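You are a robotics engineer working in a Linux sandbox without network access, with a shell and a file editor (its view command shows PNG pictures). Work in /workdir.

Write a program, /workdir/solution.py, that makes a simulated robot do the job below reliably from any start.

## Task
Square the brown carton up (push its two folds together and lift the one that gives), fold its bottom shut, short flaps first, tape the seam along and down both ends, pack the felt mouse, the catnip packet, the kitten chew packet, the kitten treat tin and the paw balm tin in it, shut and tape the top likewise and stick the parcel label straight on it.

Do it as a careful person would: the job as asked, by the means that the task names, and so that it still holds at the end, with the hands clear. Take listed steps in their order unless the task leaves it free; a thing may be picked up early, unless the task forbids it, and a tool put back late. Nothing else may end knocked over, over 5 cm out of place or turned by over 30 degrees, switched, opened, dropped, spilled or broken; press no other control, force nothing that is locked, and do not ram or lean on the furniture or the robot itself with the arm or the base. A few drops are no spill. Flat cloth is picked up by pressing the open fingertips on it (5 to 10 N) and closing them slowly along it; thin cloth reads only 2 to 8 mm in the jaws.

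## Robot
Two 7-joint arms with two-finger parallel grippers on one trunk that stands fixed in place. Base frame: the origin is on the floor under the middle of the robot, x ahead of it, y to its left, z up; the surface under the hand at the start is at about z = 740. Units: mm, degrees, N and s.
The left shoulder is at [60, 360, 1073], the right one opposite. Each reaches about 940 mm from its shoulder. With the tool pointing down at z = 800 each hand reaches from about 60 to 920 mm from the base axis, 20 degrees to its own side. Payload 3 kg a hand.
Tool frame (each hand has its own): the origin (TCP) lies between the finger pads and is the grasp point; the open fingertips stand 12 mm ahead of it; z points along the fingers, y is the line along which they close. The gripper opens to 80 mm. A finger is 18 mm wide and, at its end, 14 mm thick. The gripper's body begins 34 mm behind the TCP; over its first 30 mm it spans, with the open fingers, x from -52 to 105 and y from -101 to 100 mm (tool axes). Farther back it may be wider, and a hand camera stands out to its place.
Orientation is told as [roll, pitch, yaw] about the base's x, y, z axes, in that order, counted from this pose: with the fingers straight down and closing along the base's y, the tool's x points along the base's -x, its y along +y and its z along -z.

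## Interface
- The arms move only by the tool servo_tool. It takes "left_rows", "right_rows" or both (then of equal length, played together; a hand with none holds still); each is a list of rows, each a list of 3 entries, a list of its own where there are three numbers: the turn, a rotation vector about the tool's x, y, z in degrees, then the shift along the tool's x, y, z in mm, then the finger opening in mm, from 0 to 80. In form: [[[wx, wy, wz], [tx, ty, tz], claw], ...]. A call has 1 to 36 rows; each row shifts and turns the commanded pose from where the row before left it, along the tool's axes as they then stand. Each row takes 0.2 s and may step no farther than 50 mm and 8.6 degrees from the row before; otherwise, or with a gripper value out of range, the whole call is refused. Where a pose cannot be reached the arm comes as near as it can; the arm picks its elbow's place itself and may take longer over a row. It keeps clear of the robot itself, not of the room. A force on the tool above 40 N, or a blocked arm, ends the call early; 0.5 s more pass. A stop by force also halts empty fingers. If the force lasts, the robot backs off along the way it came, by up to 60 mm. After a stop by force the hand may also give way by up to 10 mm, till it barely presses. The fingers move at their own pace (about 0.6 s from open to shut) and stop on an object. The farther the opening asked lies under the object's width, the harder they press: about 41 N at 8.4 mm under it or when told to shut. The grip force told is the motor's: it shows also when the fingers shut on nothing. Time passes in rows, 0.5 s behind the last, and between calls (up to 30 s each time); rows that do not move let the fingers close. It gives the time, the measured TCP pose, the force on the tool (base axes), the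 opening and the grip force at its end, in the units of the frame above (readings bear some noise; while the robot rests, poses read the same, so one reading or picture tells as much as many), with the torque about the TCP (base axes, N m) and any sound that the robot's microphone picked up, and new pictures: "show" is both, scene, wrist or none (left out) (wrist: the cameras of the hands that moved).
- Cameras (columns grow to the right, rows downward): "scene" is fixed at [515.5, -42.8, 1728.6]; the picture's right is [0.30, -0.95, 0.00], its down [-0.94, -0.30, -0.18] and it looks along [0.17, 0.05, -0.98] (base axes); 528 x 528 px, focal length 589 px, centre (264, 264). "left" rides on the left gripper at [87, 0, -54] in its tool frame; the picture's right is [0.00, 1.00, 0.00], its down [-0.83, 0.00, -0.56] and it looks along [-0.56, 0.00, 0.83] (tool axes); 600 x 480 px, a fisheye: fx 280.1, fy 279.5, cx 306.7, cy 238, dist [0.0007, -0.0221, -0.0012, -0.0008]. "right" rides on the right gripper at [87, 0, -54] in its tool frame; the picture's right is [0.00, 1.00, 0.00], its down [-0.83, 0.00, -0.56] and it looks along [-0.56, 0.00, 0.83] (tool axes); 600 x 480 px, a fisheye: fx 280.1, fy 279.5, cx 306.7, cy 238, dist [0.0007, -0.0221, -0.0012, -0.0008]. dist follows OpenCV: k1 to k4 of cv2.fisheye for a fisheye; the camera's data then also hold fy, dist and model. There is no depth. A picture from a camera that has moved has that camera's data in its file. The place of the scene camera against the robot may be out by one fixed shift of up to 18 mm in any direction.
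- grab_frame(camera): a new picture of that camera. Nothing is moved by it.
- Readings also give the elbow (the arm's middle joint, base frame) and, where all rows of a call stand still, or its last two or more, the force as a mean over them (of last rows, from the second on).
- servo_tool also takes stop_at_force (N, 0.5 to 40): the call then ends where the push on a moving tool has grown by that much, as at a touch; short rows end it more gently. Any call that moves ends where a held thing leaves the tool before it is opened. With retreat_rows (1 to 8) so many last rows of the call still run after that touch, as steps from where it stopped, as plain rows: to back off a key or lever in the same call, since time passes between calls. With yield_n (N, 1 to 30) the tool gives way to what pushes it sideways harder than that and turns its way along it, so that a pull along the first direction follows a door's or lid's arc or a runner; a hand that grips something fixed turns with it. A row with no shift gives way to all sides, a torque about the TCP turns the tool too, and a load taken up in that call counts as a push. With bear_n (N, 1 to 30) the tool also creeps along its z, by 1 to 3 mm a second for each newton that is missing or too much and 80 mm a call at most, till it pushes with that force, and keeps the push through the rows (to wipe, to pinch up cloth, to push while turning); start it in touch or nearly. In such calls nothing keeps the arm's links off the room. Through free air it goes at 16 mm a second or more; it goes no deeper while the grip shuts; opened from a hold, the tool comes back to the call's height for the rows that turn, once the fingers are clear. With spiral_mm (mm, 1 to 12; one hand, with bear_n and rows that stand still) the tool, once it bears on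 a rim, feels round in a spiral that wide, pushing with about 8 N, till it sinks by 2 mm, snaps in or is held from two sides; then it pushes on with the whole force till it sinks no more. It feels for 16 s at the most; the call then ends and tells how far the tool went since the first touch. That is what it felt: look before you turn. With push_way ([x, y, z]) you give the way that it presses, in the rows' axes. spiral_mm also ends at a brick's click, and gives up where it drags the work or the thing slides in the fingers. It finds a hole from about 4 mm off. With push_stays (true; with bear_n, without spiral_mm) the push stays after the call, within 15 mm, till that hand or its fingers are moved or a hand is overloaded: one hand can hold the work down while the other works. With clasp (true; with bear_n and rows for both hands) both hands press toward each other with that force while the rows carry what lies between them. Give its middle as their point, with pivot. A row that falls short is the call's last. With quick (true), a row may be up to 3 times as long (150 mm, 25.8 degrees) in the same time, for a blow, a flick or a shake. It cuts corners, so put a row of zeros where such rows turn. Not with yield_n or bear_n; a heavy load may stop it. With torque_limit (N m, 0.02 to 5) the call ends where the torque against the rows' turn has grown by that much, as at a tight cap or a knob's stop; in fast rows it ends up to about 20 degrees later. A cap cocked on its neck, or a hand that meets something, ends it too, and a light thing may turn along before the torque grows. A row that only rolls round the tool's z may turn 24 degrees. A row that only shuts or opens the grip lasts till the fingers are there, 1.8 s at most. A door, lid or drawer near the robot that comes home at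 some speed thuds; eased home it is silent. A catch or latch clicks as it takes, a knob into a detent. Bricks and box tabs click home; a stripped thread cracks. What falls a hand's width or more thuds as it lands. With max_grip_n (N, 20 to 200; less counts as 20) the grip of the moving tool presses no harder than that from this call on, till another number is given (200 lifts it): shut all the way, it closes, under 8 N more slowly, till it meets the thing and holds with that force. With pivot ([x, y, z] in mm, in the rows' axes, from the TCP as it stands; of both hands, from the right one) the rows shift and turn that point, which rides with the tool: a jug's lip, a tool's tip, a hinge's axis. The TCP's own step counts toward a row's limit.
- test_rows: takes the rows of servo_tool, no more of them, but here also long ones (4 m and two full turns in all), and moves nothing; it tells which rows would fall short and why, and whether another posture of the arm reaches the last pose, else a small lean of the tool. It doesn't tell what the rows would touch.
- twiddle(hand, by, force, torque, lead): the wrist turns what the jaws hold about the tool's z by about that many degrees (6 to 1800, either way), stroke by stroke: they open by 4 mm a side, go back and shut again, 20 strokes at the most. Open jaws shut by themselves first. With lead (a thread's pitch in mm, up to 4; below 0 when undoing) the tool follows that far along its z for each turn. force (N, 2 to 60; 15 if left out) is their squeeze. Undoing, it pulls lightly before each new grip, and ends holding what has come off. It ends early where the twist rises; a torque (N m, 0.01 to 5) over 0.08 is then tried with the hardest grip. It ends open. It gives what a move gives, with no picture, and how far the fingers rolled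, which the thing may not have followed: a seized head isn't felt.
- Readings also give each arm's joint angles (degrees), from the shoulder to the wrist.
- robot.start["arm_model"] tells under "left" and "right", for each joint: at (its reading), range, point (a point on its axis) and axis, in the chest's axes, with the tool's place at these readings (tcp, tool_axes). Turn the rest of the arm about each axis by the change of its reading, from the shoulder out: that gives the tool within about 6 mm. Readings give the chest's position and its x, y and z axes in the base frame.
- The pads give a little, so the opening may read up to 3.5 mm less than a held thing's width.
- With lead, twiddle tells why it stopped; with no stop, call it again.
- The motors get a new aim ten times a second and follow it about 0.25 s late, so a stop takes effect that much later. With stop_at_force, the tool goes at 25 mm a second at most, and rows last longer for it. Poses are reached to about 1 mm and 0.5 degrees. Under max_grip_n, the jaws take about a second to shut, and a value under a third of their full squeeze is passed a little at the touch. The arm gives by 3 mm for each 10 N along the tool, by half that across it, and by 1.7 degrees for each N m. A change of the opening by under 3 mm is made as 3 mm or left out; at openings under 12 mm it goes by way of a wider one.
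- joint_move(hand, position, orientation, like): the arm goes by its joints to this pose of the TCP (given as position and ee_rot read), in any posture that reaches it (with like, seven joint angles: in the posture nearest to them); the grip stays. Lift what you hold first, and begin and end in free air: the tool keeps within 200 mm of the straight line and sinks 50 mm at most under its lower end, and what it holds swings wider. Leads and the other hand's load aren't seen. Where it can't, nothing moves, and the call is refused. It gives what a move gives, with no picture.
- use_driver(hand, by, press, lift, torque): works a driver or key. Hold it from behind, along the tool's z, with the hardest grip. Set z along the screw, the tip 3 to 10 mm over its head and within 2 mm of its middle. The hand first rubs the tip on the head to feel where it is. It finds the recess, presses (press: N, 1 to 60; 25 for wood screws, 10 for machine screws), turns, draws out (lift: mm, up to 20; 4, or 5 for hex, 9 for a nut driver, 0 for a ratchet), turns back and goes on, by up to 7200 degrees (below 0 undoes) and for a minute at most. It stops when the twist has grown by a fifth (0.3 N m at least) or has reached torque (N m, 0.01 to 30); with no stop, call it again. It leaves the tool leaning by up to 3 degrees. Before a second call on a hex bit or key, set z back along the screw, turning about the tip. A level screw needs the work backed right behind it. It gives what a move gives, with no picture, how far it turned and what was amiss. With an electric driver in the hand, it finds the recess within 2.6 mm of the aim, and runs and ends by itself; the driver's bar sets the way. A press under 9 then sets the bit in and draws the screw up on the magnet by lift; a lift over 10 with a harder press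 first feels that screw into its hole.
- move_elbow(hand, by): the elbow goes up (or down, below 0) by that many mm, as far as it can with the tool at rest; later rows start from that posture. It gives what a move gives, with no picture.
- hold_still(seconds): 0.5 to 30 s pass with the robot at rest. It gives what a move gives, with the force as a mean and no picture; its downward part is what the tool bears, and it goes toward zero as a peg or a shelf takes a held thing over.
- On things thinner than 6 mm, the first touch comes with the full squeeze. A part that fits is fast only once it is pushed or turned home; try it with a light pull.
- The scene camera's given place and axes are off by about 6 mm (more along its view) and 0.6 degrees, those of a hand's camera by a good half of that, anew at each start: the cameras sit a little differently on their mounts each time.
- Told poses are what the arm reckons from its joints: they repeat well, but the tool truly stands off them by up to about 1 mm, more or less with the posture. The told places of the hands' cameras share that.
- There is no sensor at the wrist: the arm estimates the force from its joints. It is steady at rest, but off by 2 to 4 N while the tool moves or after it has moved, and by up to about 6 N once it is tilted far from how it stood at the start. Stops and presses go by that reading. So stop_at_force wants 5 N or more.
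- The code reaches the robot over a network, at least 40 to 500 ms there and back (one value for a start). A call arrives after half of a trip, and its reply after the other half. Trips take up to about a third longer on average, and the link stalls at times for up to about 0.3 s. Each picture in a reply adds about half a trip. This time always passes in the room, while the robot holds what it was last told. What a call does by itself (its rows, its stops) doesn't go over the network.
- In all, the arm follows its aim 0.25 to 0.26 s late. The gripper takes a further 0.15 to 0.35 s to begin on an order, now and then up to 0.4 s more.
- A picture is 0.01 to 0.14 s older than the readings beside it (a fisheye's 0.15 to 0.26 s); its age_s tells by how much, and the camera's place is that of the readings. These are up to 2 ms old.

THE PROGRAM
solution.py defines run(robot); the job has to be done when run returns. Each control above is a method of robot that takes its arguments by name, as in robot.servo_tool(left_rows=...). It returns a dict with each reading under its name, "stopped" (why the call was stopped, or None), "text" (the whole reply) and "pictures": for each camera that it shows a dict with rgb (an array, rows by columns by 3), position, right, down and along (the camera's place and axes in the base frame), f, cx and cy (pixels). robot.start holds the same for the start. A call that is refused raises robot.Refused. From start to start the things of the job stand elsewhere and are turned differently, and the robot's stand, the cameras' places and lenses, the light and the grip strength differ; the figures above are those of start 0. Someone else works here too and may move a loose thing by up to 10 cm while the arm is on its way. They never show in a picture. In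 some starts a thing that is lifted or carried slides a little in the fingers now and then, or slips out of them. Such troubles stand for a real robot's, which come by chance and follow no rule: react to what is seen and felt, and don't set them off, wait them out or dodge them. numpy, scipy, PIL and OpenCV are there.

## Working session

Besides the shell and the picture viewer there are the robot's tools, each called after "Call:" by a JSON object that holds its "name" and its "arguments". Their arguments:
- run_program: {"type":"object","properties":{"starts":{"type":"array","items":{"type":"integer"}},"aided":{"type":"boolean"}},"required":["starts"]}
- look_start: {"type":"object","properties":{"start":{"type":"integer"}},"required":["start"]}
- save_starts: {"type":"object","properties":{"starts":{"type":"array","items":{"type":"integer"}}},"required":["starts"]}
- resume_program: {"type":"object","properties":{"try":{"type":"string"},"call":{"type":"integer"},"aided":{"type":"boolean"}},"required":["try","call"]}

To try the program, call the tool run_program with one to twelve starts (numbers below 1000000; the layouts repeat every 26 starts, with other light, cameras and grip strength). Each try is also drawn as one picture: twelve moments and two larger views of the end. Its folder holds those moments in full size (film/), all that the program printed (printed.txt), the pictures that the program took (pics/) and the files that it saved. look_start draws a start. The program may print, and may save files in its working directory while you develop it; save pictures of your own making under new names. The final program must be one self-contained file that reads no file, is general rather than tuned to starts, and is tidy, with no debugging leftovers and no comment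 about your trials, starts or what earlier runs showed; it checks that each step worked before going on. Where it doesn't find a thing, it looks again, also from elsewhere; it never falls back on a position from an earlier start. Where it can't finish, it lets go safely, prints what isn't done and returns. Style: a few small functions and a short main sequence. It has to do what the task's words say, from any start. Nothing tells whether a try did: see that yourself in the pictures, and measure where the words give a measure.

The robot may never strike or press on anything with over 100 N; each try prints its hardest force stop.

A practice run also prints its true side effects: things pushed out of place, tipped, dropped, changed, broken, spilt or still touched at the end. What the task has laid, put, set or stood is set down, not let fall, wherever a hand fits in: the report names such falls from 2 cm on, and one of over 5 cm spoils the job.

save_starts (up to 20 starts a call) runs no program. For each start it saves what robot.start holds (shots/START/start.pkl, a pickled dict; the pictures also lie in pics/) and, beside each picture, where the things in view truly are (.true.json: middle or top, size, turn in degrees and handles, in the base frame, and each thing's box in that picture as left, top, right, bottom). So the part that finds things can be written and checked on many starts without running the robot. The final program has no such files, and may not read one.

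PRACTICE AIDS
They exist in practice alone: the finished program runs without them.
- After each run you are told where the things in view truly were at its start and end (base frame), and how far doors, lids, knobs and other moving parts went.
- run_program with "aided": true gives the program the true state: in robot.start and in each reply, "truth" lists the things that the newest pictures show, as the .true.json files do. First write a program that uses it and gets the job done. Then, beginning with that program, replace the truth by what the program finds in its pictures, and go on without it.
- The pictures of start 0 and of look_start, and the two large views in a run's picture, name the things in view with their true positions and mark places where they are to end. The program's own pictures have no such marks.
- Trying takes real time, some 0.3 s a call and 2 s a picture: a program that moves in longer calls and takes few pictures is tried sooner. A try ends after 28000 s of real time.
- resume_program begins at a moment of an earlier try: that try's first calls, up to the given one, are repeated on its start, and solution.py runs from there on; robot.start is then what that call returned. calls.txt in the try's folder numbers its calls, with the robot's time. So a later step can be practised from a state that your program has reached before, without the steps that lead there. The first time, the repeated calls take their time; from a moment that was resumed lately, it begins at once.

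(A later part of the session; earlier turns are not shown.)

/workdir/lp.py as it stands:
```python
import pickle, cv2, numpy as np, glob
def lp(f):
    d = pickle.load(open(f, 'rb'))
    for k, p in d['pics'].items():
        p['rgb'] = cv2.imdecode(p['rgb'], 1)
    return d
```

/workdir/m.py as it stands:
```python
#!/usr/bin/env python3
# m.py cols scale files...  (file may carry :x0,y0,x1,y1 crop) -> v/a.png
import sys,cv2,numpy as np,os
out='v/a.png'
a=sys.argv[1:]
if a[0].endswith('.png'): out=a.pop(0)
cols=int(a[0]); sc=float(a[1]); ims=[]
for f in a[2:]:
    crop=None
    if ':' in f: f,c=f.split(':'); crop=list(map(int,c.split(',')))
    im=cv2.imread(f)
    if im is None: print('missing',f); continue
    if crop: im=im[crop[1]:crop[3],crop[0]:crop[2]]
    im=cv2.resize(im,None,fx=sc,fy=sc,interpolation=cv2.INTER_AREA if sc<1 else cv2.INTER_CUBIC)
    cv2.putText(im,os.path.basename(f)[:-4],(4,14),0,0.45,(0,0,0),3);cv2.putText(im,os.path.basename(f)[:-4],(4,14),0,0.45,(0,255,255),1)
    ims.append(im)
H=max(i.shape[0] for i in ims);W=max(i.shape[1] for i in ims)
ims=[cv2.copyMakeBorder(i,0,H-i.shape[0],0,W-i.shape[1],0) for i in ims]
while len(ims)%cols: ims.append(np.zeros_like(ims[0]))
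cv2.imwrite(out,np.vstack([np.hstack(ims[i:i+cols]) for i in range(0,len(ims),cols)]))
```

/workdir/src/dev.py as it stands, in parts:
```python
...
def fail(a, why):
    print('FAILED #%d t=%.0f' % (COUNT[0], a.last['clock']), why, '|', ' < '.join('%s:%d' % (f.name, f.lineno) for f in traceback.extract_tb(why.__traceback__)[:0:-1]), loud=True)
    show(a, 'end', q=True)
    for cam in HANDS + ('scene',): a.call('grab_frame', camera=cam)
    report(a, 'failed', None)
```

```bash
cd /workdir; cut -c1-170 runs/071_start30/log.txt | sed -n '12,400p' | grep -v "choice"
```

```text
SEE 6 #37 t=87 carton [ 588.1 -117.3  -11.5   14.    -0.3    0.1   -0.9    1. ] q0.17 err [ 0.1  1.2 -0.5 -0.5] bb0 bt0 fb0 lb0 rb0
SEE 7 #42 t=94 carton [ 581.6 -114.5  -11.5   14.3   -0.6    0.3   -0.7    1. ] q0.17 err [ 1.1  1.3 -0.5 -0.5] bb0 bt0 fb0 lb0 rb0
down [-0.5 -1.3 61. ] #45 t=102 l[618.  -36.8 977.8] F[ 1.4 -0.5  0.9] w4 r[ 569.  -197.3 1015.1] F[-0.9 -0.6  3.2] w0
SEE 8 #51 t=115 carton [ 579.  -114.8  -11.6   14.4   -0.8   -1.4   -1.5  -29.5] q0.20 err [-0.5 -1.  -0.6 -0.6] bb-29 fb0 lb0 lt0 rb0
SEE 9 #56 t=130 carton [ 579.2 -114.3  -18.     2.7   54.6    0.1   -1.4  -31.1] q0.20 err [ 0.1 -1.4 -0.  -0.3] bb-29 fb-1 lb55 rb0 rt0
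SEE 10 #62 t=146 carton [ 578.  -117.8  -18.1    2.4   54.9   55.6   -3.1  -29.7] q0.26 err [ 0.  -1.3 -0.1  0.2] bb-29 bt0 fb-1 lb55 rb56
SEE 11 #69 t=163 carton [ 579.  -118.9  -18.1    2.5   88.1   81.2   32.6  -29.3] q0.24 err [ 1.  -0.3 -0.1  0.2] bb-29 fb34 ft1 lb88 rb82
SEE 12 #71 t=168 carton [ 580.6 -116.   -17.7    2.3   89.1   88.2   86.9  -29. ] q0.27 err [1.7 0.1 0.3 0.7] bb-29 fb90 ft0 lb89 rb89 rt0
shut #74 t=177 l[502.9 -93.5 931.3] F[ 2.4 -0.1  9.3] w50 r[ 656.6 -176.2  933.5] F[ 0.3 -0.4  8.2] w0
SEE 13 #78 t=182 carton [ 576.1 -120.5  -14.2    2.3   89.2   89.9   87.5   88.5] q0.23 err [ 1.1  1.1 -0.2  0.3] bb90 fb89 lb89 lt0 rb89
SEE 14 #81 t=185 carton [ 582.7 -112.3  -16.1    2.6   89.6   90.    88.3   89. ] q0.22 err [ 1.3  1.1 -0.1  0.8] bb90 fb90 lb89 lt0 rb89
SEE 15 #84 t=188 carton [ 583.6 -106.9  -16.     2.8   90.    89.7   87.6   89.4] q0.24 err [ 1.1  0.5 -0.   0.9] bb90 fb90 lb89 lt0 rb89
SEE 16 #87 t=190 carton [ 585.3 -101.4  -16.9    2.5   90.1   89.4   91.5   89.6] q0.23 err [ 1.3  0.5 -0.9 -0.4] bb89 bt11 fb90 lb89 lt0 rb89
SEE 17 #89 t=193 tape gun [ 811.6 -472.9    9.5] q0.30 err 
SEE 18 #91 t=195 tape gun [ 814.1 -471.     9.5] q0.32 err [1.2 0.5]
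  roller [127.6 -50.  -46. ] [-0.7 -0.2  0.2] F [1.5 1.3 0.8] [-0.88, -0.07, -0.08] w 22.0  [ 57 109]
  roller [125.1 -47.5 -46. ] [-0.8 -0.2  1.1] F [2.1 1.1 0.7] [-0.96, -0.03, -0.06] w 22.0  [ 58 109]
  roller [122.6 -45.  -46. ] [ 1.4  0.  -0.9] F [ 3.  -0.6 -0.4] [-0.96, -0.48, -0.27] w 22.0  [ 60 108]
  roller [120.1 -42.5 -46. ] [ 2.6 -0.3 -2.2] F [ 7.3  0.1 -0.5] [-0.94, -0.59, -0.11] w 22.0  rip [ 61 108]
  roller [119.6 -12.  -46. ] [ 2.  -0.7 -1.4] F [3.9 0.4 0.3] [-0.99, -0.38, -0.33] w 22.0  rip [ 62 110]
  roller [107.6  17.   -5. ] [-0.8  0.1  1.3] F [1.6 0.2 0.5] [-0.75, 0.12, -0.03] w 22.0  [102  65]
  roller [103.6  11.    0. ] [-0.6 -0.1  1.6] F [2.7 2.  0.7] [-0.8, 0.24, -0.12] w 22.0  [107  58]
  roller [103.6   9.    0. ] [-1.   0.2  2.5] F [1.8 1.6 3.1] [-0.93, 0.26, -0.15] w 22.0  [107  58]
  roller [103.6   7.7   0. ] [-1.   0.2  3.7] F [2.5 1.6 8.5] [-0.94, 0.32, -0.17] w 22.0  rip [107  58]
  roller [70.   7.8  0. ] [ 0.3 -1.5  3.1] F [2.3 0.7 8.8] [-0.87, 0.29, -0.14] w 22.0  rip [113  56]
  roller [32.   7.7  0. ] [-0.5 -1.2  3.3] F [3.6 0.9 9.3] [-1.04, 0.38, -0.08] w 22.0  rip [120  54]
  roller [-10.    7.8   0. ] [-0.1 -1.3  3.4] F [ 3.4 -0.2 10.2] [-0.94, 0.2, -0.01] w 22.0  rip [127  52]
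  roller [-60.    8.1   0. ] [ 0.5 -1.   3.4] F [3.1 0.7 9.8] [-0.9, 0.42, -0.13] w 22.0  rip [135  51]
  roller [-107.6    8.3    0. ] [ 0.2 -1.   3.1] F [1.4 0.8 9.1] [-0.87, 0.42, -0.17] w 22.0  rip [142  50]
  roller [-132.6  -15.    52. ] [ 0.1 -0.5  1.6] F [0.9 0.1 1.8] [-0.87, 0.58, -0.06] w 22.0  [166 -24]
hold #119 t=263 l[ 645.4 -118.9  931.3] F[0.1 1.  8.6] w50 r[ 340.9  -17.8 1046.6] F[0.8 1.5 1.1] w22
  roller [-132.6  -15.    52. ] [-0.2 -0.1  1.9] F [0.8 1.5 1.1] [-0.92, 0.52, -0.2] w 22.0  [166 -24]
  roller [-130.1  -16.    52. ] [0.6 0.  1.7] F [0.7 1.2 0.8] [-0.87, 0.52, -0.21] w 22.0  [166 -24]
  roller [-127.6  -17.    52. ] [-1.5 -0.9  1.5] F [-0.8  1.4  1.1] [-0.75, 0.68, -0.21] w 22.0  [166 -24]
  roller [-125.1  -18.    52. ] [-1.9 -0.5  1.2] F [-3.   1.6  0.8] [-0.73, 0.81, -0.3] w 22.0  rip [166 -24]
  roller [-122.6  -19.    52. ] [-2.5 -0.3  1.1] F [-2.9  3.4  2.4] [-0.81, 0.9, -0.23] w 22.0  rip [166 -24]
  roller [-120.1  -20.    52. ] [-2.9 -1.2  0.7] F [-3.   2.5  1.4] [-0.73, 0.89, -0.22] w 22.4  [166 -24]
  roller [-117.6  -21.    52. ] [-2.6 -0.6  0.7] F [-3.2  3.6  2.1] [-0.79, 0.78, -0.31] w 22.8  [166 -24]
  roller [-115.1  -22.    52. ] [-2.9 -0.4  0.8] F [-3.   2.9  2.1] [-0.79, 0.83, -0.28] w 23.1  [165 -24]
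  roller [-112.6  -23.    52. ] [-4.  -0.8  0. ] F [-2.8  3.   0.5] [-0.6, 0.79, -0.2] w 23.4  [165 -24]
  roller [-112.1  -30.2   52. ] [-3.  -0.9  0.8] F [-1.6  1.9  0.9] [-0.59, 0.82, -0.02] w 23.4  [165 -26]
  roller [-111.2  -37.5   52. ] [-2.5 -1.5 -0.2] F [-1.4  2.6  3. ] [-0.78, 0.91, -0.04] w 23.8  rip [166 -27]
  roller [-109.7  -44.8   52. ] [-3.  -1.   0.7] F [-0.1  2.5  1.2] [-0.58, 0.83, 0.14] w 23.8  [166 -28]
  roller [-108.8  -52.    52. ] [-3.2 -0.6  0.5] F [-2.6  2.   1.4] [-0.64, 0.89, -0.1] w 23.8  [166 -30]
   #133 NOTE heard: snap
  roller [-161.6   35.    10.  -105. ] [ 1.7 -2.   2.3] F [-0.4  0.8  0. ] [-0.81, 0.29, -0.32] w 22.0  snap [164  49]
SEE 19 #144 t=303 carton [ 581.8 -110.1  -16.7    2.2   89.9   89.8   87.9   87.1] q0.17 err [ 0.3  0.6 -0.7 -0.3] bb90 fb90 lb89 lt0 rb89
    tape [0.6 0.6 0.5 0.5 0.5 0.6]
    tape [0.6 0.5 0.5]
    tape [0.5 0.5 0.5 0.5 0.5 0.6]
    tape [0.5 0.5 0.5]
   bare []
clasp #154 t=324 l[552.4   4.8 897.9] F[0.8 9.9 0.4] w0 r[ 494.6 -188.3  898.3] F[-2.1 -7.8  6.6] w50
down #156 t=331 l[716.4 -20.8 917.1] F[-0.6  7.1  5.8] w0 r[ 716.6 -222.   915.5] F[  0.7 -10.   11.1] w51
SEE 20 #161 t=341 lying carton [ 644.7 -120.9    0.7   -1.9] q0.22 err [ 1.4 -1.2 -0.3]
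up #166 t=354 l[650.2 -40.2 920.7] F[ 0.4 -0.8  0.3] w4 q[  21   40   17   85  -13   58 -139] r[ 680.1 -399.9 1099.9] F[ 1.7 -0.4 -0.9] w50 q[ 4 12 -8 99  2 69 -5]
SEE 21 #171 t=362 carton [ 581.3 -115.7  -18.7   -2.4   -0.2   -1.5    1.3   -0.6] q0.15 err [-0.1  0.  -0.7 -0.7] bb90 bt0 ft1 lt0 rt0
down [-0.7  0.6 60.8] #174 t=369 l[605.3 -31.5 893.3] F[ 2.5 -0.5  1.4] w4 r[ 580.5 -206.4  931.1] F[ 0.  -1.5  3.4] w0
SEE 22 #182 t=386 catnip packet [838.7 313.  -88.9] q0.31 err [2.7 0. ]
SEE 23 #184 t=391 catnip packet [836.5 311.8 -88.1] q0.33 err [ 0.5 -1.2]
   grip 43.4 9.2
   grip 43.4 9.1
rest 783.7 #194 t=415 l[ 546.4 -127.9  783.5] F[-1.3  1.   2.1] w43 q[ 29  67  24  58 -11  82 -61]
swept #199 t=425 l[ 571.4 -136.5  776.7] F[ 2.1 -0.9  0.3] w80 q[ 29  54  19  84 -22  46 -53]
SEE 24 #203 t=430 carton [ 581.8 -117.   -18.    -2.1   -1.8   -0.8   -0.4  -30.2] q0.22 err [ 0.2 -1.5 -0.   0.2] bt-29 fb90 ft0 lt0 rt0
   packed catnip[-82. -26. -70.] y-108 t0
SEE 25 #206 t=434 paw balm tin [758.1 215.2 -90. ] q0.21 err [2.1 0.2]
SEE 26 #208 t=438 paw balm tin [756.5 214.8 -48.4] q0.21 err [ 0.5 -0.2]
   grip 40.6 19.0
   grip 40.6 19.1
rest 779.4 #218 t=463 l[566.  -77.9 778.6] F[-1.4 -0.9  3.1] w41 q[ 48  63 -10  61   7  83 108]
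swept #223 t=472 l[587.8 -85.1 776.5] F[ 2.6 -1.9  2.2] w72 q[ 58  53 -19  86   6  49 113]
SEE 27 #227 t=477 carton [ 584.1 -118.7  -20.    -2.3   -2.3   -1.6   -1.7  -26.9] q0.21 err [ 1.8  3.6 -0.   0.1] bb90 bt-29 ft-1 lt0 rt0
   packed catnip[-81. -31. -69.] y-111 t0 balm[-80.  35. -71.] y-29 t0
SEE 28 #230 t=481 felt mouse [682. 174.   0.] q0.24 err [21.  1.]
SEE 29 #232 t=484 felt mouse [681. 173.   0.] q0.00 err [20.  0.]
   grip 19.2 17.4
   grip 16.1 17.8
rest 772.0 #242 t=510 l[ 549.9 -130.2  771.5] F[1.  1.7 1.1] w16 q[ 35  66  14  58  -3  80 -66]
swept #247 t=519 l[ 571.5 -138.5  776.5] F[ 1.4 -0.9  0.7] w32 q[ 38  52   8  84  -9  44 -61]
SEE 30 #251 t=524 carton [ 584.2 -119.   -18.9   -2.2   -2.3   -2.    -3.5  -29.3] q0.19 err [ 0.3 -1.1  0.1  0.2] bt-29 fb90 ft-1 lt0 rt0
   packed catnip[-85. -28. -70.] y-106 t0 balm[-80.  38. -72.] y-27 t0 felt[-46.   2. -74.] y-111 t0
SEE 31 #254 t=528 kitten chew packet [754.6 315.6 -92.3] q0.27 err [2.6 0.6]
SEE 32 #256 t=533 kitten chew packet [752.4 314.   87. ] q0.34 err [ 0.4 -1. ]
   grip 52.1 16.1
   grip 52.1 15.2
rest 779.0 #266 t=559 l[598.7 -89.5 780.1] F[ 1.9 -1.9  1.9] w52 q[ 56  54 -18  83   5  50 113]
SEE 33 #271 t=565 carton [ 584.4 -120.5  -21.    -3.2   -1.9   -2.2   -0.9  -27.9] q0.21 err [-0.   3.1 -0.  -0.5] bb90 bt-29 ft-1 lt0 rt0
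   packed catnip[-84. -32. -70.] y-108 t0 balm[-79.  34. -72.] y-29 t0 felt[-46.  -2. -74.] y-113 t0 chew[ -1.  39. -70.] y72 t4
SEE 34 #274 t=568 kitten treat tin [838.4 192.7 -43. ] q0.25 err [ 2.4 -0.3]
SEE 35 #276 t=572 kitten treat tin [837.1 192.3 -23.9] q0.25 err [ 1.1 -0.7]
   grip 48.6 18.9
   grip 48.6 18.5
rest 787.0 #286 t=596 l[ 577.6 -148.1  788. ] F[ 1.9 -0.7  0.2] w49 q[ 32  53  14  84  -6  42 -66]
SEE 36 #291 t=601 carton [ 583.6 -123.1  -20.    -3.1   -0.9   -3.5   -2.9  -25.5] q0.21 err [-1.8 -0.8 -0.  -0.7] bt-29 fb90 ft-1 lt0 rt0
   packed catnip[-82. -27. -70.] y-107 t0 balm[-78.  39. -72.] y-29 t0 felt[-44.   3. -74.] y-112 t0 chew[ -0.  43. -70.] y73 t4 treat[  2. -26. -68.] y-147 t0
SEE 37 #293 t=604 carton [ 585.7 -122.8  -19.9   -1.6   -1.4   -1.6   -3.3  -29.4] q0.22 err [ 0.3 -0.5  0.1  0.8] bt-29 ft-1 lt0 rb89 rt0
SEE 38 #298 t=620 carton [ 583.1 -122.2  -19.5   -2.3   56.2   -2.1   -1.   -30. ] q0.22 err [-1.5 -0.9  0.5 -0. ] bt-29 ft-1 lb89 lt0 rt56
SEE 39 #304 t=638 carton [ 586.  -121.9  -19.5   -2.2   55.1   54.6   -5.3  -29.8] q0.26 err [-0.5 -1.8 -0.5 -0.2] bb90 bt-29 ft-1 lt55 rt56
SEE 40 #311 t=656 carton [ 587.4 -122.9  -20.3   -2.1   82.3   86.9   33.6  -30.3] q0.27 err [ 0.8 -0.6 -0.3  0.2] bt-29 fb90 ft35 lb89 lt88 rt82
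SEE 41 #313 t=660 carton [ 588.5 -120.9  -19.5   -2.4   89.9   88.3   87.3  -29. ] q0.28 err [ 2.3  0.  -0.5 -0.2] bb90 bt-29 fb90 ft90 lb89 lt89 rt89
shut #316 t=669 l[511.5 -95.1 846.9] F[ 0.9  1.3 11.2] w50 r[ 660.9 -183.2  849.3] F[ 0.2  1.  11.5] w0
SEE 42 #320 t=674 carton [ 586.4 -121.4  -18.7   -2.1   89.3   89.8   87.8   88.1] q0.23 err [ 1.   0.4 -0.7 -0.4] bb90 bt90 fb90 ft90 rb89 rt89
SEE 43 #323 t=676 carton [ 581.2 -120.4  -18.3   -2.1   89.3   89.8   88.1   87.9] q0.22 err [ 0.7  1.  -0.3  0.2] bb90 bt90 fb90 ft90 rb89 rt89
SEE 44 #325 t=680 tape gun [ 813.3 -467.1   10.9] q0.29 err 
SEE 45 #327 t=682 tape gun [ 815.  -465.9   10.8] q0.32 err [-0.4  0.3]
  roller [127.6 -50.  -46. ] [ 0.3 -0.3  0.6] F [2.8 0.6 1.9] [-0.95, 0.11, -0.05] w 22.0  [ 56 104]
  roller [125.1 -47.5 -46. ] [0.4 0.2 0.7] F [2.9 1.5 1.3] [-0.96, 0.11, -0.12] w 22.0  [ 57 104]
  roller [122.6 -45.  -46. ] [ 1.9 -0.3  0. ] F [ 3.1 -0.5  0.9] [-0.95, -0.17, -0.16] w 22.0  rip [ 58 103]
  roller [122.1 -12.  -46. ] [ 1.9  0.4 -0.4] F [ 3.8  1.  -1.5] [-0.87, -0.39, -0.3] w 22.0  [ 61 104]
   #338 NOTE heard: snap, rip
  roller [107.6  17.   -5. ] [0.4 1.  2.5] F [ 1.9  2.2 -0.5] [-0.75, 0.2, -0.29] w 22.0  snap, rip [106  55]
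  roller [103.6  11.    0. ] [-0.1  0.6  2.1] F [ 2.4  0.6 -0.5] [-0.69, 0.15, -0.1] w 22.0  [110  48]
  roller [103.6   9.1   0. ] [0.3 0.7 3.5] F [1.5 1.8 2.5] [-0.7, 0.25, -0.28] w 22.0  [110  48]
  roller [103.6   8.2   0. ] [0.2 0.5 4.4] F [2.  1.8 5.6] [-0.7, 0.27, -0.27] w 22.0  [110  48]
  roller [70.   8.2  0. ] [-0.7 -0.6  4.3] F [2.9 0.8 8.6] [-0.77, 0.47, -0.15] w 22.0  rip [117  46]
  roller [32.   8.7  0. ] [0.2 0.3 3.8] F [4.2 0.  7.7] [-0.71, 0.42, 0.08] w 22.0  rip [123  43]
  roller [-10.    8.7   0. ] [-0.5  0.5  3.6] F [2.2 1.7 8.2] [-0.72, 0.42, -0.22] w 22.0  rip [130  41]
  roller [-60.    8.7   0. ] [0.5 0.5 3.9] F [4.2 1.  3.7] [-0.54, 0.4, 0.06] w 22.0  rip, rip [138  39]
  roller [-107.6    8.2    0. ] [-0.8  0.5  3.9] F [2.4 1.8 7.3] [-0.77, 0.42, -0.13] w 22.0  rip [146  38]
  roller [-132.6  -15.    52. ] [1.3 1.3 2.7] F [0.8 1.5 1. ] [-0.73, 0.62, -0.1] w 22.0  [170 -33]
hold #354 t=751 l[ 641.2 -139.9  846.9] F[ 2.2 -0.6  6.7] w50 r[340.9 -29.5 963.7] F[0.1 0.2 0.1] w22
  roller [-132.6  -15.    52. ] [1.3 2.3 2.9] F [0.2 0.2 0. ] [-0.62, 0.5, -0.15] w 22.0  [170 -34]
  roller [-130.1  -16.    52. ] [0.8 2.8 2.4] F [0.  2.2 0. ] [-0.63, 0.54, -0.17] w 22.0  [169 -34]
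  roller [-127.6  -17.    52. ] [-1.1  2.2  1.7] F [-3.2  2.2  0.9] [-0.51, 0.77, -0.13] w 22.0  rip [169 -34]
  roller [-125.1  -18.    52. ] [-1.3  1.8  0.6] F [-2.8  2.1  1.5] [-0.64, 0.86, -0.04] w 22.4  rip [169 -34]
  roller [-122.6  -19.    52. ] [-1.7  1.9  0.7] F [-2.   1.8  0.8] [-0.63, 0.92, 0.01] w 22.8  [169 -34]
  roller [-120.1  -20.    52. ] [-1.9  2.   0.7] F [-1.9  3.2  2.5] [-0.79, 1.01, 0.01] w 22.8  [168 -35]
  roller [-119.6  -28.    52. ] [-1.4  2.6  0.7] F [-2.5  2.9  1.1] [-0.58, 0.89, -0.1] w 23.1  [168 -37]
  roller [-118.4  -36.    52. ] [-1.3  2.5  2. ] F [-2.4  2.6  3.4] [-0.67, 0.94, -0.03] w 23.1  rip [168 -39]
   #363 NOTE heard: snap, rip
  roller [-117.  -44.   52.] [-1.7  2.3  1.2] F [-0.5  4.  -0.2] [-0.46, 0.85, 0.01] w 23.4  snap, rip [167 -42]
  roller [-116.  -52.   52.] [-1.6  2.5  0.4] F [-3.4  4.2  2.3] [-0.62, 0.92, -0.23] w 23.4  rip [167 -44]
   #365 NOTE heard: snap
  roller [-161.6   35.    10.  -105. ] [2.1 1.5 3.2] F [ 0.4  2.5 -0.5] [-0.75, 0.34, -0.31] w 22.0  snap [170  36]
SEE 46 #376 t=790 carton [ 579.8 -121.6  -17.8   -1.9   90.    89.9   87.4   87.3] q0.15 err [ 0.1 -0.1  0.2  0.3] bt90 ft90 lb89 lt90 rb89 rt90
    tape [0.6 0.6 0.5 0.5 0.5 0.5]
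    tape [0.5 0.5 0.5]
    tape [0.5 0.5 0.5 0.5 0.5 0.5]
    tape [0.  0.  0.4]
   bare ['the far end']
SEE 47 #381 t=797 label [584.4 297.9  -0.4] q0.47 err [1.4 0.9]
pinch #386 t=810 l[537.1 298.2 842. ] F[ 1.5 -1.7 13.9] w7
SEE 48 #389 t=816 peeled None q0.00 err 
held 0.5 #396 t=834 l[ 521.  -148.2  863.8] F[2.1 1.3 1.9] w0 q[ 20  38  30 108 -97  31  16] r[ 611.7 -177.6  849.4] F[-1.3  1.   5. ] w44 q[ -14   39   33  102   -8   65
wiped #400 t=849 l[ 566.6  184.  1013.9] F[3.6 0.6 3. ] w14 q[ 12  -4   0 149 -38  -6 -57] r[ 611.7 -178.   849.4] F[-4.4  0.5  6.4] w8 q[ -15   40   34  102   -8   66 -1
SEE 49 #402 t=851 labelled None q0.00 err 
```

View /workdir/runs/071_start30/film.png

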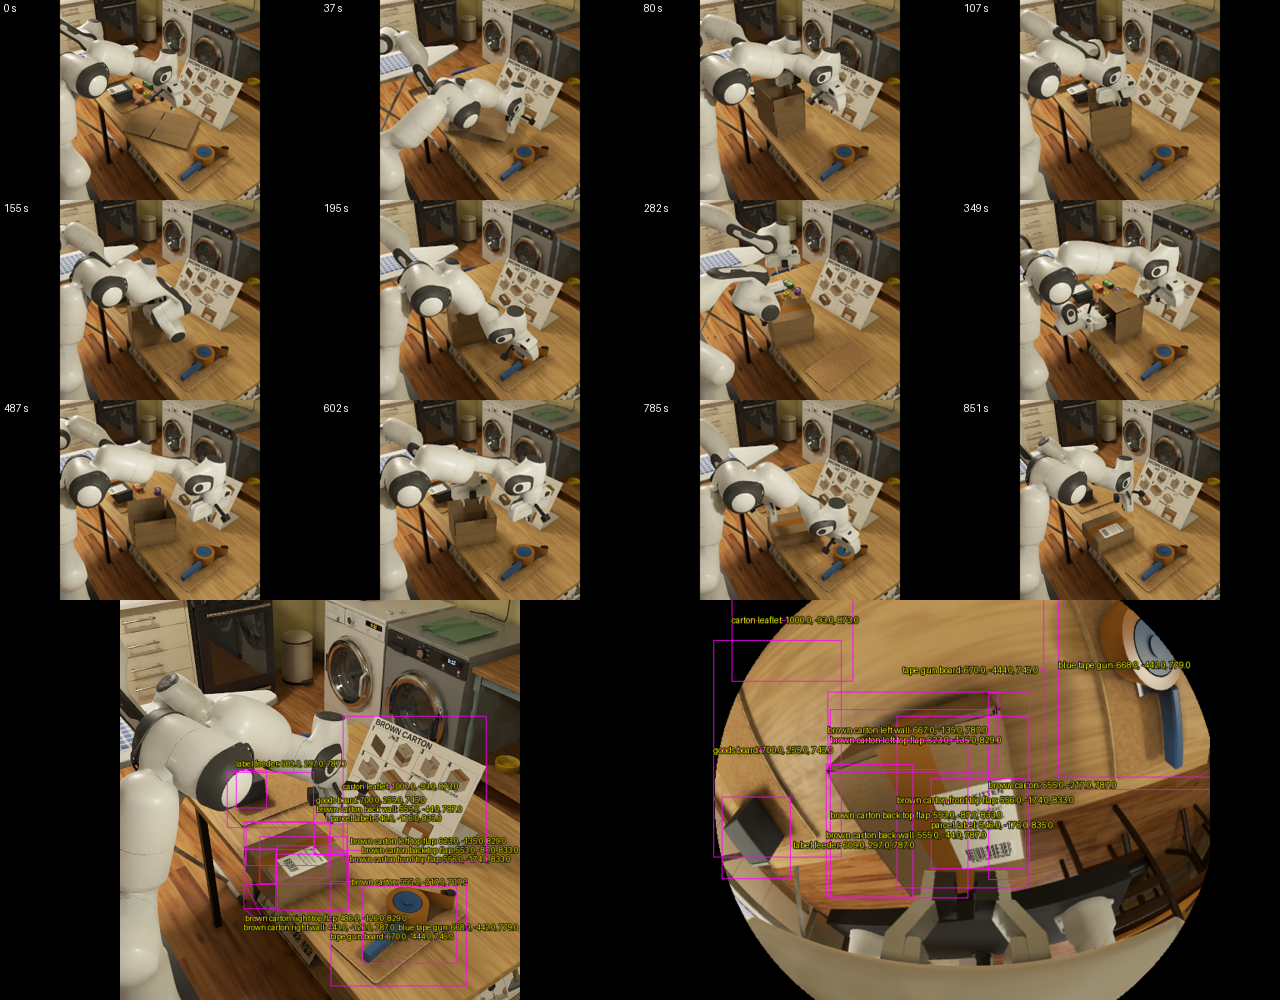

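```bash
cd /workdir && sed -i "s/'FAILED #%d t=%.0f'/'FAILED #%d t=%.0f'/" src/dev.py; echo 104; tail -n +14 runs/071_start104/log.txt | cut -c1-150 | tail -16; echo 28; grep -E "roller.*(-46\.|52\.)|tape \[|bare|hold|pinch|NOTE|packed.*treat" runs/071_start28/log.txt | cut -c1-130; echo 31;  grep -E "roller.*(-46\.|52\.)|tape \[|bare|hold|pinch|NOTE|choice|catnip" runs/071_start31/log.txt | cut -c1-130
```

```text
104
SEE 11 #66 t=180 carton [ 584.6 -119.4  -18.7    2.4   89.9   89.7   87.2  -29.8] q0.27 err [-0.2  0.5  0.3  0.5] bb-29 fb90 ft0 lb90 rb90 rt0
shut #69 t=189 l[507.2 -94.3 931.2] F[-2.5 -0.5  9.7] w51 r[ 658.6 -181.1  933.8] F[-0.9  0.7 10.8] w0
SEE 12 #73 t=196 carton [ 584.8 -120.9  -18.1    2.9   89.8   89.7   87.5   88.8] q0.26 err [ 0.4  0.8 -0.1  0.3] bb90 fb90 lb89 lt0 rb89
SEE 13 #75 t=199 tape gun [ 888.8 -458.4   17.1] q0.31 err 
SEE 14 #77 t=203 tape gun [ 890.2 -457.3   17.2] q0.33 err [0.1 0.2]
  roller [127.6 -50.  -46. ] [-0.2 -0.2  0.5] F [ 0.7  2.  -1.5] [-0.48, -0.24, 0.1] w 22.0  [ 60 110]
  roller [125.1 -47.5 -46. ] [ 0.6 -0.   1. ] F [ 2.6 -0.2 -2.8] [-0.36, -0.22, 0.09] w 22.0  [ 61 109]
  roller [122.6 -45.  -46. ] [ 2.   0.1 -1.1] F [ 4.6 -0.7 -2.5] [-0.53, -0.65, -0.08] w 22.0  [ 63 108]
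  roller [120.1 -42.5 -46. ] [ 2.5  0.  -0.7] F [ 5.  -1.3 -2.9] [-0.71, -0.7, 0.02] w 22.3  [ 64 108]
  roller [117.6 -40.  -46. ] [ 3.  -0.1 -1. ] F [ 5.6 -0.5 -3.4] [-0.48, -0.67, 0.05] w 22.9  [ 65 108]
  roller [115.1 -37.5 -46. ] [ 2.9 -0.4 -1.2] F [ 4.7  0.2 -0.7] [-0.75, -0.76, 0.0] w 23.2  [ 66 108]
  roller [112.6 -35.  -46. ] [ 3.3  0.1 -1.2] F [ 4.7 -0.7 -1.8] [-0.63, -0.83, -0.02] w 23.6  [ 67 107]
  roller [110.1 -32.5 -46. ] [ 2.9 -0.1 -1.1] F [ 7.1 -0.1 -1.9] [-0.61, -0.77, 0.13] w 24.2  [ 68 107]
FAILED #91 t=230 the tape does not take on the far wall | tape_seam:800 < tape_shut:848 < stage_a:1069
end #91 t=230 l[506.9 -95.1 931.4] F[-3.5 -2.3  9.8] w51 q[ 43  24   3 106  -2  49  28] r[ 842.9 -196.1  991.8] F[ 7.1 -0.1 -1.9] w24 q[-14  55  20  6
SEE 15 #94 t=230 failed None q0.00 err 
28
  roller [127.6 -50.  -46. ] [-0.2 -1.3  0.7] F [ 0.2 -0.7 -3.5] [0.31, -0.21, -0.09] w 22.0  [ 60 110]
  roller [125.1 -47.5 -46. ] [ 0.5 -0.5  0.3] F [ 2.8 -1.6 -3.8] [0.05, -0.58, -0.1] w 22.0  [ 61 109]
  roller [122.6 -45.  -46. ] [ 2.6 -1.3 -1.1] F [ 4.5 -1.7 -4.4] [0.17, -0.78, -0.25] w 22.0  [ 62 108]
  roller [120.1 -42.5 -46. ] [ 4.5 -1.9 -2.4] F [ 5.6 -2.2 -5. ] [0.04, -1.12, -0.19] w 22.0  [ 63 108]
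  roller [117.6 -40.  -46. ] [ 5.5 -2.4 -3.1] F [ 7.4 -3.4 -5.5] [0.07, -1.25, -0.15] w 22.0  [ 64 107]
  roller [115.1 -37.5 -46. ] [ 6.5 -2.5 -3.3] F [ 7.8 -3.6 -5.3] [0.06, -1.36, -0.24] w 22.3  [ 65 107]
  roller [112.6 -35.  -46. ] [ 6.1 -2.3 -3.8] F [ 7.3 -4.  -5.9] [0.04, -1.33, -0.22] w 22.3  rip [ 67 106]
  roller [112.1 -12.  -46. ] [ 5.6 -2.6 -3.5] F [ 6.7 -3.8 -5.4] [-0.18, -1.21, -0.06] w 22.3  rip [ 67 108]
  roller [-132.6  -15.    52. ] [-0.1 -0.9  4.1] F [-1.   0.  -4.5] [0.25, 0.03, -0.05] w 22.0  [170  -4]
hold #110 t=273 l[ 642.8 -139.   930.9] F[-1.5  2.9  6.7] w50 r[ 340.8  -34.  1049.2] F[-0.7  0.  -5.5] w22
  roller [-132.6  -15.    52. ] [0.5 0.2 4.1] F [-0.7  0.  -5.5] [0.43, 0.03, -0.04] w 22.0  [171  -5]
  roller [-130.1  -16.    52. ] [-1.1 -0.3  3.2] F [-3.6  1.8 -4.3] [0.57, 0.28, -0.34] w 22.0  [170  -5]
  roller [-127.6  -17.    52. ] [-2.6 -0.4  2.5] F [-4.6  1.9 -4.8] [0.56, 0.52, -0.28] w 22.0  rip [170  -4]
  roller [-125.1  -18.    52. ] [-4.  -0.   1.7] F [-6.8  2.6 -3.2] [0.42, 0.69, -0.33] w 22.0  [170  -4]
  roller [-124.6  -26.5   52. ] [-4.3  0.4  2.3] F [-6.3  3.1 -2.2] [0.55, 0.75, -0.18] w 22.0  rip [170  -6]
  roller [-124.8  -35.    52. ] [-3.8  0.1  2.3] F [-4.6  2.1 -1.7] [0.48, 0.72, -0.09] w 22.0  [170  -8]
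  roller [-124.4  -43.5   52. ] [-4.   0.2  2. ] F [-6.4  2.4 -1.7] [0.54, 0.62, -0.22] w 22.0  rip [170 -10]
  roller [-124.3  -52.    52. ] [-4.1  0.5  1.3] F [-3.4  2.1 -4.4] [0.66, 0.62, -0.1] w 22.0  [171 -12]
   #119 NOTE heard: snap
    tape [0.6 0.6 0.6 0.5 0.5 0.5]
    tape [0.6 0.6 0.6]
    tape [0.6 0.5 0.5 0.5 0.6 0.5]
    tape [0.5 0.4 0.4]
   bare []
   packed catnip[-83. -26. -70.] y-109 t0 balm[-77.  39. -72.] y40 t0 felt[-38.   1. -74.] y-110 t11 chew[ -1.  44. -72.] y74 t0 t
  roller [127.6 -50.  -46. ] [-0.2 -0.9  1. ] F [-0.5 -0.7 -4.6] [0.3, -0.36, -0.14] w 22.0  [ 53 106]
  roller [125.1 -47.5 -46. ] [ 0.4 -0.8  0.6] F [ 0.8 -0.6 -5.6] [0.37, -0.33, -0.19] w 22.0  [ 54 105]
  roller [122.6 -45.  -46. ] [ 2.8 -0.9 -2.1] F [ 3.8 -1.3 -5.7] [0.21, -0.91, -0.3] w 22.0  rip [ 56 104]
   #323 NOTE heard: snap, rip, rip
  roller [122.1 -12.  -46. ] [ 3.2 -1.  -2.1] F [ 2.8 -1.3 -5.3] [0.1, -0.77, -0.26] w 22.0  snap, rip, rip [ 59 105]
  roller [-132.6  -15.    52. ] [0.1 0.2 1.9] F [-1.7 -0.7 -4.3] [0.42, 0.16, -0.09] w 22.0  [170 -35]
hold #340 t=795 l[ 640.3 -136.7  846.7] F[-1.8  3.7  7.8] w50 r[337.7 -32.  962.7] F[-1.7 -0.5 -4.8] w22
  roller [-132.6  -15.    52. ] [ 0.4 -0.   2.2] F [-1.7 -0.5 -4.7] [0.38, 0.06, -0.18] w 22.0  [170 -35]
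  roller [-130.1  -16.    52. ] [ 0.5 -0.6  2.3] F [-2.2 -0.2 -4.2] [0.32, 0.13, -0.22] w 22.0  [170 -35]
  roller [-127.6  -17.    52. ] [ 0.1 -0.5  2.3] F [-2.6  0.5 -3.6] [0.26, 0.29, -0.3] w 22.0  [170 -35]
  roller [-125.1  -18.    52. ] [-1.5  0.1  0.5] F [-5.   1.4 -2.6] [0.3, 0.45, -0.27] w 22.0  [169 -35]
  roller [-122.6  -19.    52. ] [-3.4  0.1 -0.2] F [-7.2  3.1 -2.2] [0.44, 0.7, -0.2] w 22.0  rip [169 -35]
  roller [-122.1  -27.2   52. ] [-3.7  0.   0.4] F [-7.   1.4 -2.4] [0.52, 0.58, -0.16] w 22.0  rip [169 -37]
  roller [-121.9  -35.5   52. ] [-3.7 -0.1 -0.2] F [-7.5  2.1 -2.6] [0.42, 0.68, -0.25] w 22.0  [169 -39]
  roller [-121.8  -43.8   52. ] [-3.5  0.7  0.3] F [-8.2  2.3 -2.7] [0.5, 0.61, -0.18] w 22.0  rip [168 -42]
   #349 NOTE heard: snap, rip
  roller [-121.5  -52.    52. ] [-3.6  0.6 -0.1] F [-8.7  1.1 -2.7] [0.49, 0.68, -0.24] w 22.0  snap, rip [168 -44]
   #350 NOTE heard: snap
    tape [0.6 0.6 0.5 0.5 0.5 0.5]
    tape [0.6 0.6 0.6]
    tape [0.6 0.5 0.6 0.5 0.5 0.5]
    tape [0.5 0.4 0.4]
   bare []
pinch #371 t=860 l[539.5 250.8 841.5] F[ 0.9  0.1 12.7] w6
   #372 NOTE stopped in row 5 (left hand): the held thing left the tool; the commanded pose is now the measured one
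31
  roller [127.6 -50.  -46. ] [ 0.3 -0.2 -0.4] F [ 1.9 -2.8 -1.9] [-0.44, -0.17, 0.36] w 22.0  [ 60 109]
  roller [125.1 -47.5 -46. ] [ 0.4 -0.8 -0.2] F [ 1.1 -1.9 -1.5] [-0.4, -0.15, 0.23] w 22.0  [ 61 108]
  roller [122.6 -45.  -46. ] [ 1.8 -0.3 -0.9] F [ 3.7 -3.9 -1.7] [-0.63, -0.63, 0.14] w 22.0  [ 62 108]
  roller [120.1 -42.5 -46. ] [ 3.9 -0.9 -2.5] F [ 6.9 -4.2 -2. ] [-0.61, -0.77, 0.12] w 22.0  [ 64 107]
  roller [117.6 -40.  -46. ] [ 5.9 -0.9 -3.6] F [ 8.9 -3.9 -1.4] [-0.76, -0.98, 0.11] w 22.0  rip [ 65 106]
  roller [117.1 -12.  -46. ] [ 5.3 -1.4 -2.6] F [ 6.  -5.1 -2.5] [-0.81, -0.97, 0.06] w 22.0  rip [ 65 108]
  roller [-132.6  -15.    52. ] [ 0.9 -0.6  0.9] F [ 0.8 -2.1 -1.8] [-0.47, 0.25, 0.15] w 22.0  rip [170 -10]
hold #108 t=237 l[ 643.6 -136.5  930.9] F[-1.5 -0.3  8.3] w50 r[ 340.7  -29.8 1045.3] F[ 0.2 -2.3 -1.8] w22
  roller [-132.6  -15.    52. ] [1.3 0.1 1.4] F [ 0.1 -2.3 -1.8] [-0.4, 0.26, 0.11] w 22.0  [170 -10]
  roller [-130.1  -16.    52. ] [0.9 0.  1.5] F [ 1.  -1.5 -1.3] [-0.49, 0.32, 0.2] w 22.0  [170 -11]
  roller [-127.6  -17.    52. ] [ 0.2 -0.   0.8] F [-0.8 -1.4 -1.4] [-0.44, 0.44, 0.14] w 22.0  [170 -11]
  roller [-125.1  -18.    52. ] [-1.6 -0.4 -0.2] F [-2.8 -0.8 -0.3] [-0.43, 0.73, 0.17] w 22.0  rip [169 -11]
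  roller [-122.6  -19.    52. ] [-3.5 -0.  -0.9] F [-5.2  0.2 -0.2] [-0.21, 0.87, 0.05] w 22.0  [169 -11]
  roller [-122.1  -27.2   52. ] [-3.7 -0.3 -0.5] F [-6.1  0.1  1.8] [-0.36, 0.9, 0.3] w 22.0  [169 -12]
  roller [-122.7  -35.5   52. ] [-2.7 -0.3 -0.4] F [-3.7 -1.6 -0.2] [-0.17, 0.75, 0.18] w 22.0  [170 -14]
  roller [-122.3  -43.8   52. ] [-2.7 -0.1 -1. ] F [-4.7  1.3  0.7] [-0.41, 0.99, -0.01] w 22.0  rip [169 -16]
  roller [-121.9  -52.    52. ] [-3.  0. -1.] F [-6.8  0.5  0.1] [-0.18, 0.75, -0.08] w 22.0  [170 -18]
   #118 NOTE heard: snap
    tape [0.6 0.6 0.5 0.5 0.5 0.5]
    tape [0.6 0.6 0.6]
    tape [0.5 0.5 0.5 0.5 0.5 0.6]
    tape [0.5 0.5 0.5]
   bare []
SEE 19 #167 t=350 catnip packet [888.7 264.8 -88.4] q0.30 err [-3.3 -1.2]
   choice [180   0   0   0]
   #168 NOTE left hand out of reach, approached as far as the arm can: row 10 (row 10: the arm is stretched; short by 8.0 mm and 4
```

```bash
cd /workdir && tail -n +3 runs/071_start29/log.txt | cut -c1-200; tail -n +3 runs/071_start32/log.txt | cut -c1-200; cat k13.py | head -60; python3 m.py 3 0.8 runs/071_start29/film/1[01]* runs/071_start32/film/0[6-9]* >/dev/null; ls runs/071_start32/film
```

```text
SEE 1 #7 t=5 label [583.  297.7  -0.4] q0.48 err [-0.   0.7]
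SEE 2 #8 t=5 tape gun [ 811.7 -412.7   10.3] q0.32 err [-5.6 -1.4]
SEE 3 #11 t=10 flat carton [676.  -19.4   7.   87.6] q0.19 err [ 3.  -3.4  0. ]
   room 50 -2 26
drag #15 t=30 l[683.3 -79.6 765.5] F[ 1.3 -0.5  5.6] w50 r[ 680.3 -328.8 1019.6] F[ 1.6  1.  -0.4] w80
SEE 4 #20 t=36 flat carton [675.4   2.1   7.3  88. ] q0.17 err [ 2.4 -0.9  0.3]
   room 29 20 4
   #22 NOTE stopped in row 8 (right hand): the force on the tool passed its limit at 40 N (the readings are from after the stop); the commanded pose is now the measured one
FAILED #22 t=43 stopped in row 8 (right hand): the force on the tool passed its limit at 40 N (the readings are from after the stop); the commanded pose is now the measured one | move:141 < square_up:
end #22 t=43 l[660.6 123.  755.8] F[0.4 0.9 0.6] w50 q[ 19  48   6  94 -24  48 -42] r[ 713.4 -288.4  759.5] F[1.1 0.7 0.4] w50 q[  7  46   2  98 -27  39 -68]
SEE 5 #25 t=43 failed None q0.00 err 
SEE 1 #7 t=5 label [582.5 297.6  -0.1] q0.45 err [-0.5  0.6]
SEE 2 #8 t=5 tape gun [ 795.7 -424.7    3.9] q0.33 err [-1.9 -0.8]
SEE 3 #11 t=12 flat carton [718.4   2.1 -15.3  87.4] q0.19 err [-1.6  0.1 -0.3]
   room 27 23 2
SEE 4 #14 t=26 flat carton [719.    1.9 -15.5  87.4] q0.16 err [-1.  -0.1 -0.5]
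   room 27 23 2
at folds #16 t=33 l[752.2 120.1 755.6] F[-1.1  1.1 -0.1] w50 r[ 641.1 -280.   759.5] F[-5.1 -3.2 10.4] w50
   #18 NOTE stopped in row 24 (left hand): the force on the tool passed its limit at 42 N (the readings are from after the stop); the commanded pose is now the measured one
FAILED #18 t=46 stopped in row 24 (left hand): the force on the tool passed its limit at 42 N (the readings are from after the stop); the commanded pose is now the measured one | move:141 < follow:527
end #18 t=46 l[663.1  35.7 762.6] F[-2.2  2.8  0. ] w50 q[ 10  51  19  94 -18  36 -53] r[ 662.1 -347.   891.6] F[-0.3  0.8  0.4] w50 q[-15  24  16 115 -10  42 -82]
SEE 5 #21 t=46 failed None q0.00 err 
exec(open('src/a_base.py').read()); exec(open('src/c_carton.py').read()); exec(open('src/e_pack.py').read())
from lp import *
np.set_printoptions(precision=0, suppress=True)
def fingers(base, left=0, right=0, squeeze=-8, ll=-15, lr=-15):
    base, poses = base @ shift(z=CARD), []
    for side, length, rise, lean in ((1, 220, left, ll), (-1, 170, right, lr)):
        fold = length * (side * Y * cos(rise) + Z * sin(rise)) - side * squeeze * Y
        poses.append(base @ hand(fold, -Z * cos(lean) - side * Y * sin(lean), side * Y, (-9, 0, 9.6)))
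    return poses
def blk(e): return (level(*e['centre'], e['yaw']), np.array(e['size'])/2)
goal=level(660,-215,TABLE,0)
for s in range(27,39):
    T={}
    for f in sorted(glob.glob('runs/069_start%d/v*.pkl'%s)): T.update(lp(f)['truth'])
    c=T['brown carton']; g=T['blue tape gun']
    crease = level(*c['centre'][:2], TABLE, c['yaw'] + 90) @ shift(0, -110)
    gun=level(*g['centre'], g['yaw']) @ shift(141.5, -50.5)
    B=[blk(T[k]) for k in T if not k.startswith('brown') and k!='blue tape gun']
    B+=[(gun@shift(-105,58)@turn(Z,a),(52,22,29)) for a in (0,45,90,135)]+[(gun@shift(-235,33.5),(60,10,15)),(gun@shift(-80,30),(95,42,29))]
    boards=[blk(T[k]) for k in T if 'board' in k]
    def flat(cr):
        pts=grid((-132,132),(-167,217),(5,))
        gaps=[np.abs(apply(inverse(m)@cr,pts))-half for m,half in boards]
        return [g[:,:2].max(1).min() for g in gaps]
    def score(cr):
        h=[clearance(p,50,B) for p in fingers(cr)]
        return h[0],h[1]
    now=score(crease)
    best=max(((min(min(score(crease@shift(dx,dy))),12)-0.02*np.hypot(dx,dy),dx,dy) for dx in (0,) for dy in range(-40,41,4)))
    cr=crease@shift(best[1],best[2])
    path=[[clearance(p,50,B) for p in fingers(between(cr,goal,k[2]),k[0],k[1],k[3],k[4],k[5])] for k in ((0,4,0,5,-15,-12),(0,10,0,5,-15,-5),(0,20,0,5,-15,0),(2,35,.4,3,-5,0),(2,50,1,0,5,0))]
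    print(s-26,crease[:2,3],int(heading(crease)),np.array(now),np.array(flat(crease)),best[1:],np.array(score(cr)),np.array(flat(cr)),*np.array(path).T)
00_0s.png
01_5s.png
02_5s.png
03_12s.png
04_26s.png
05_33s.png
06_33s.png
07_41s.png
08_46s.png
09_48s.png
10_48s.png
11_48s.png
```

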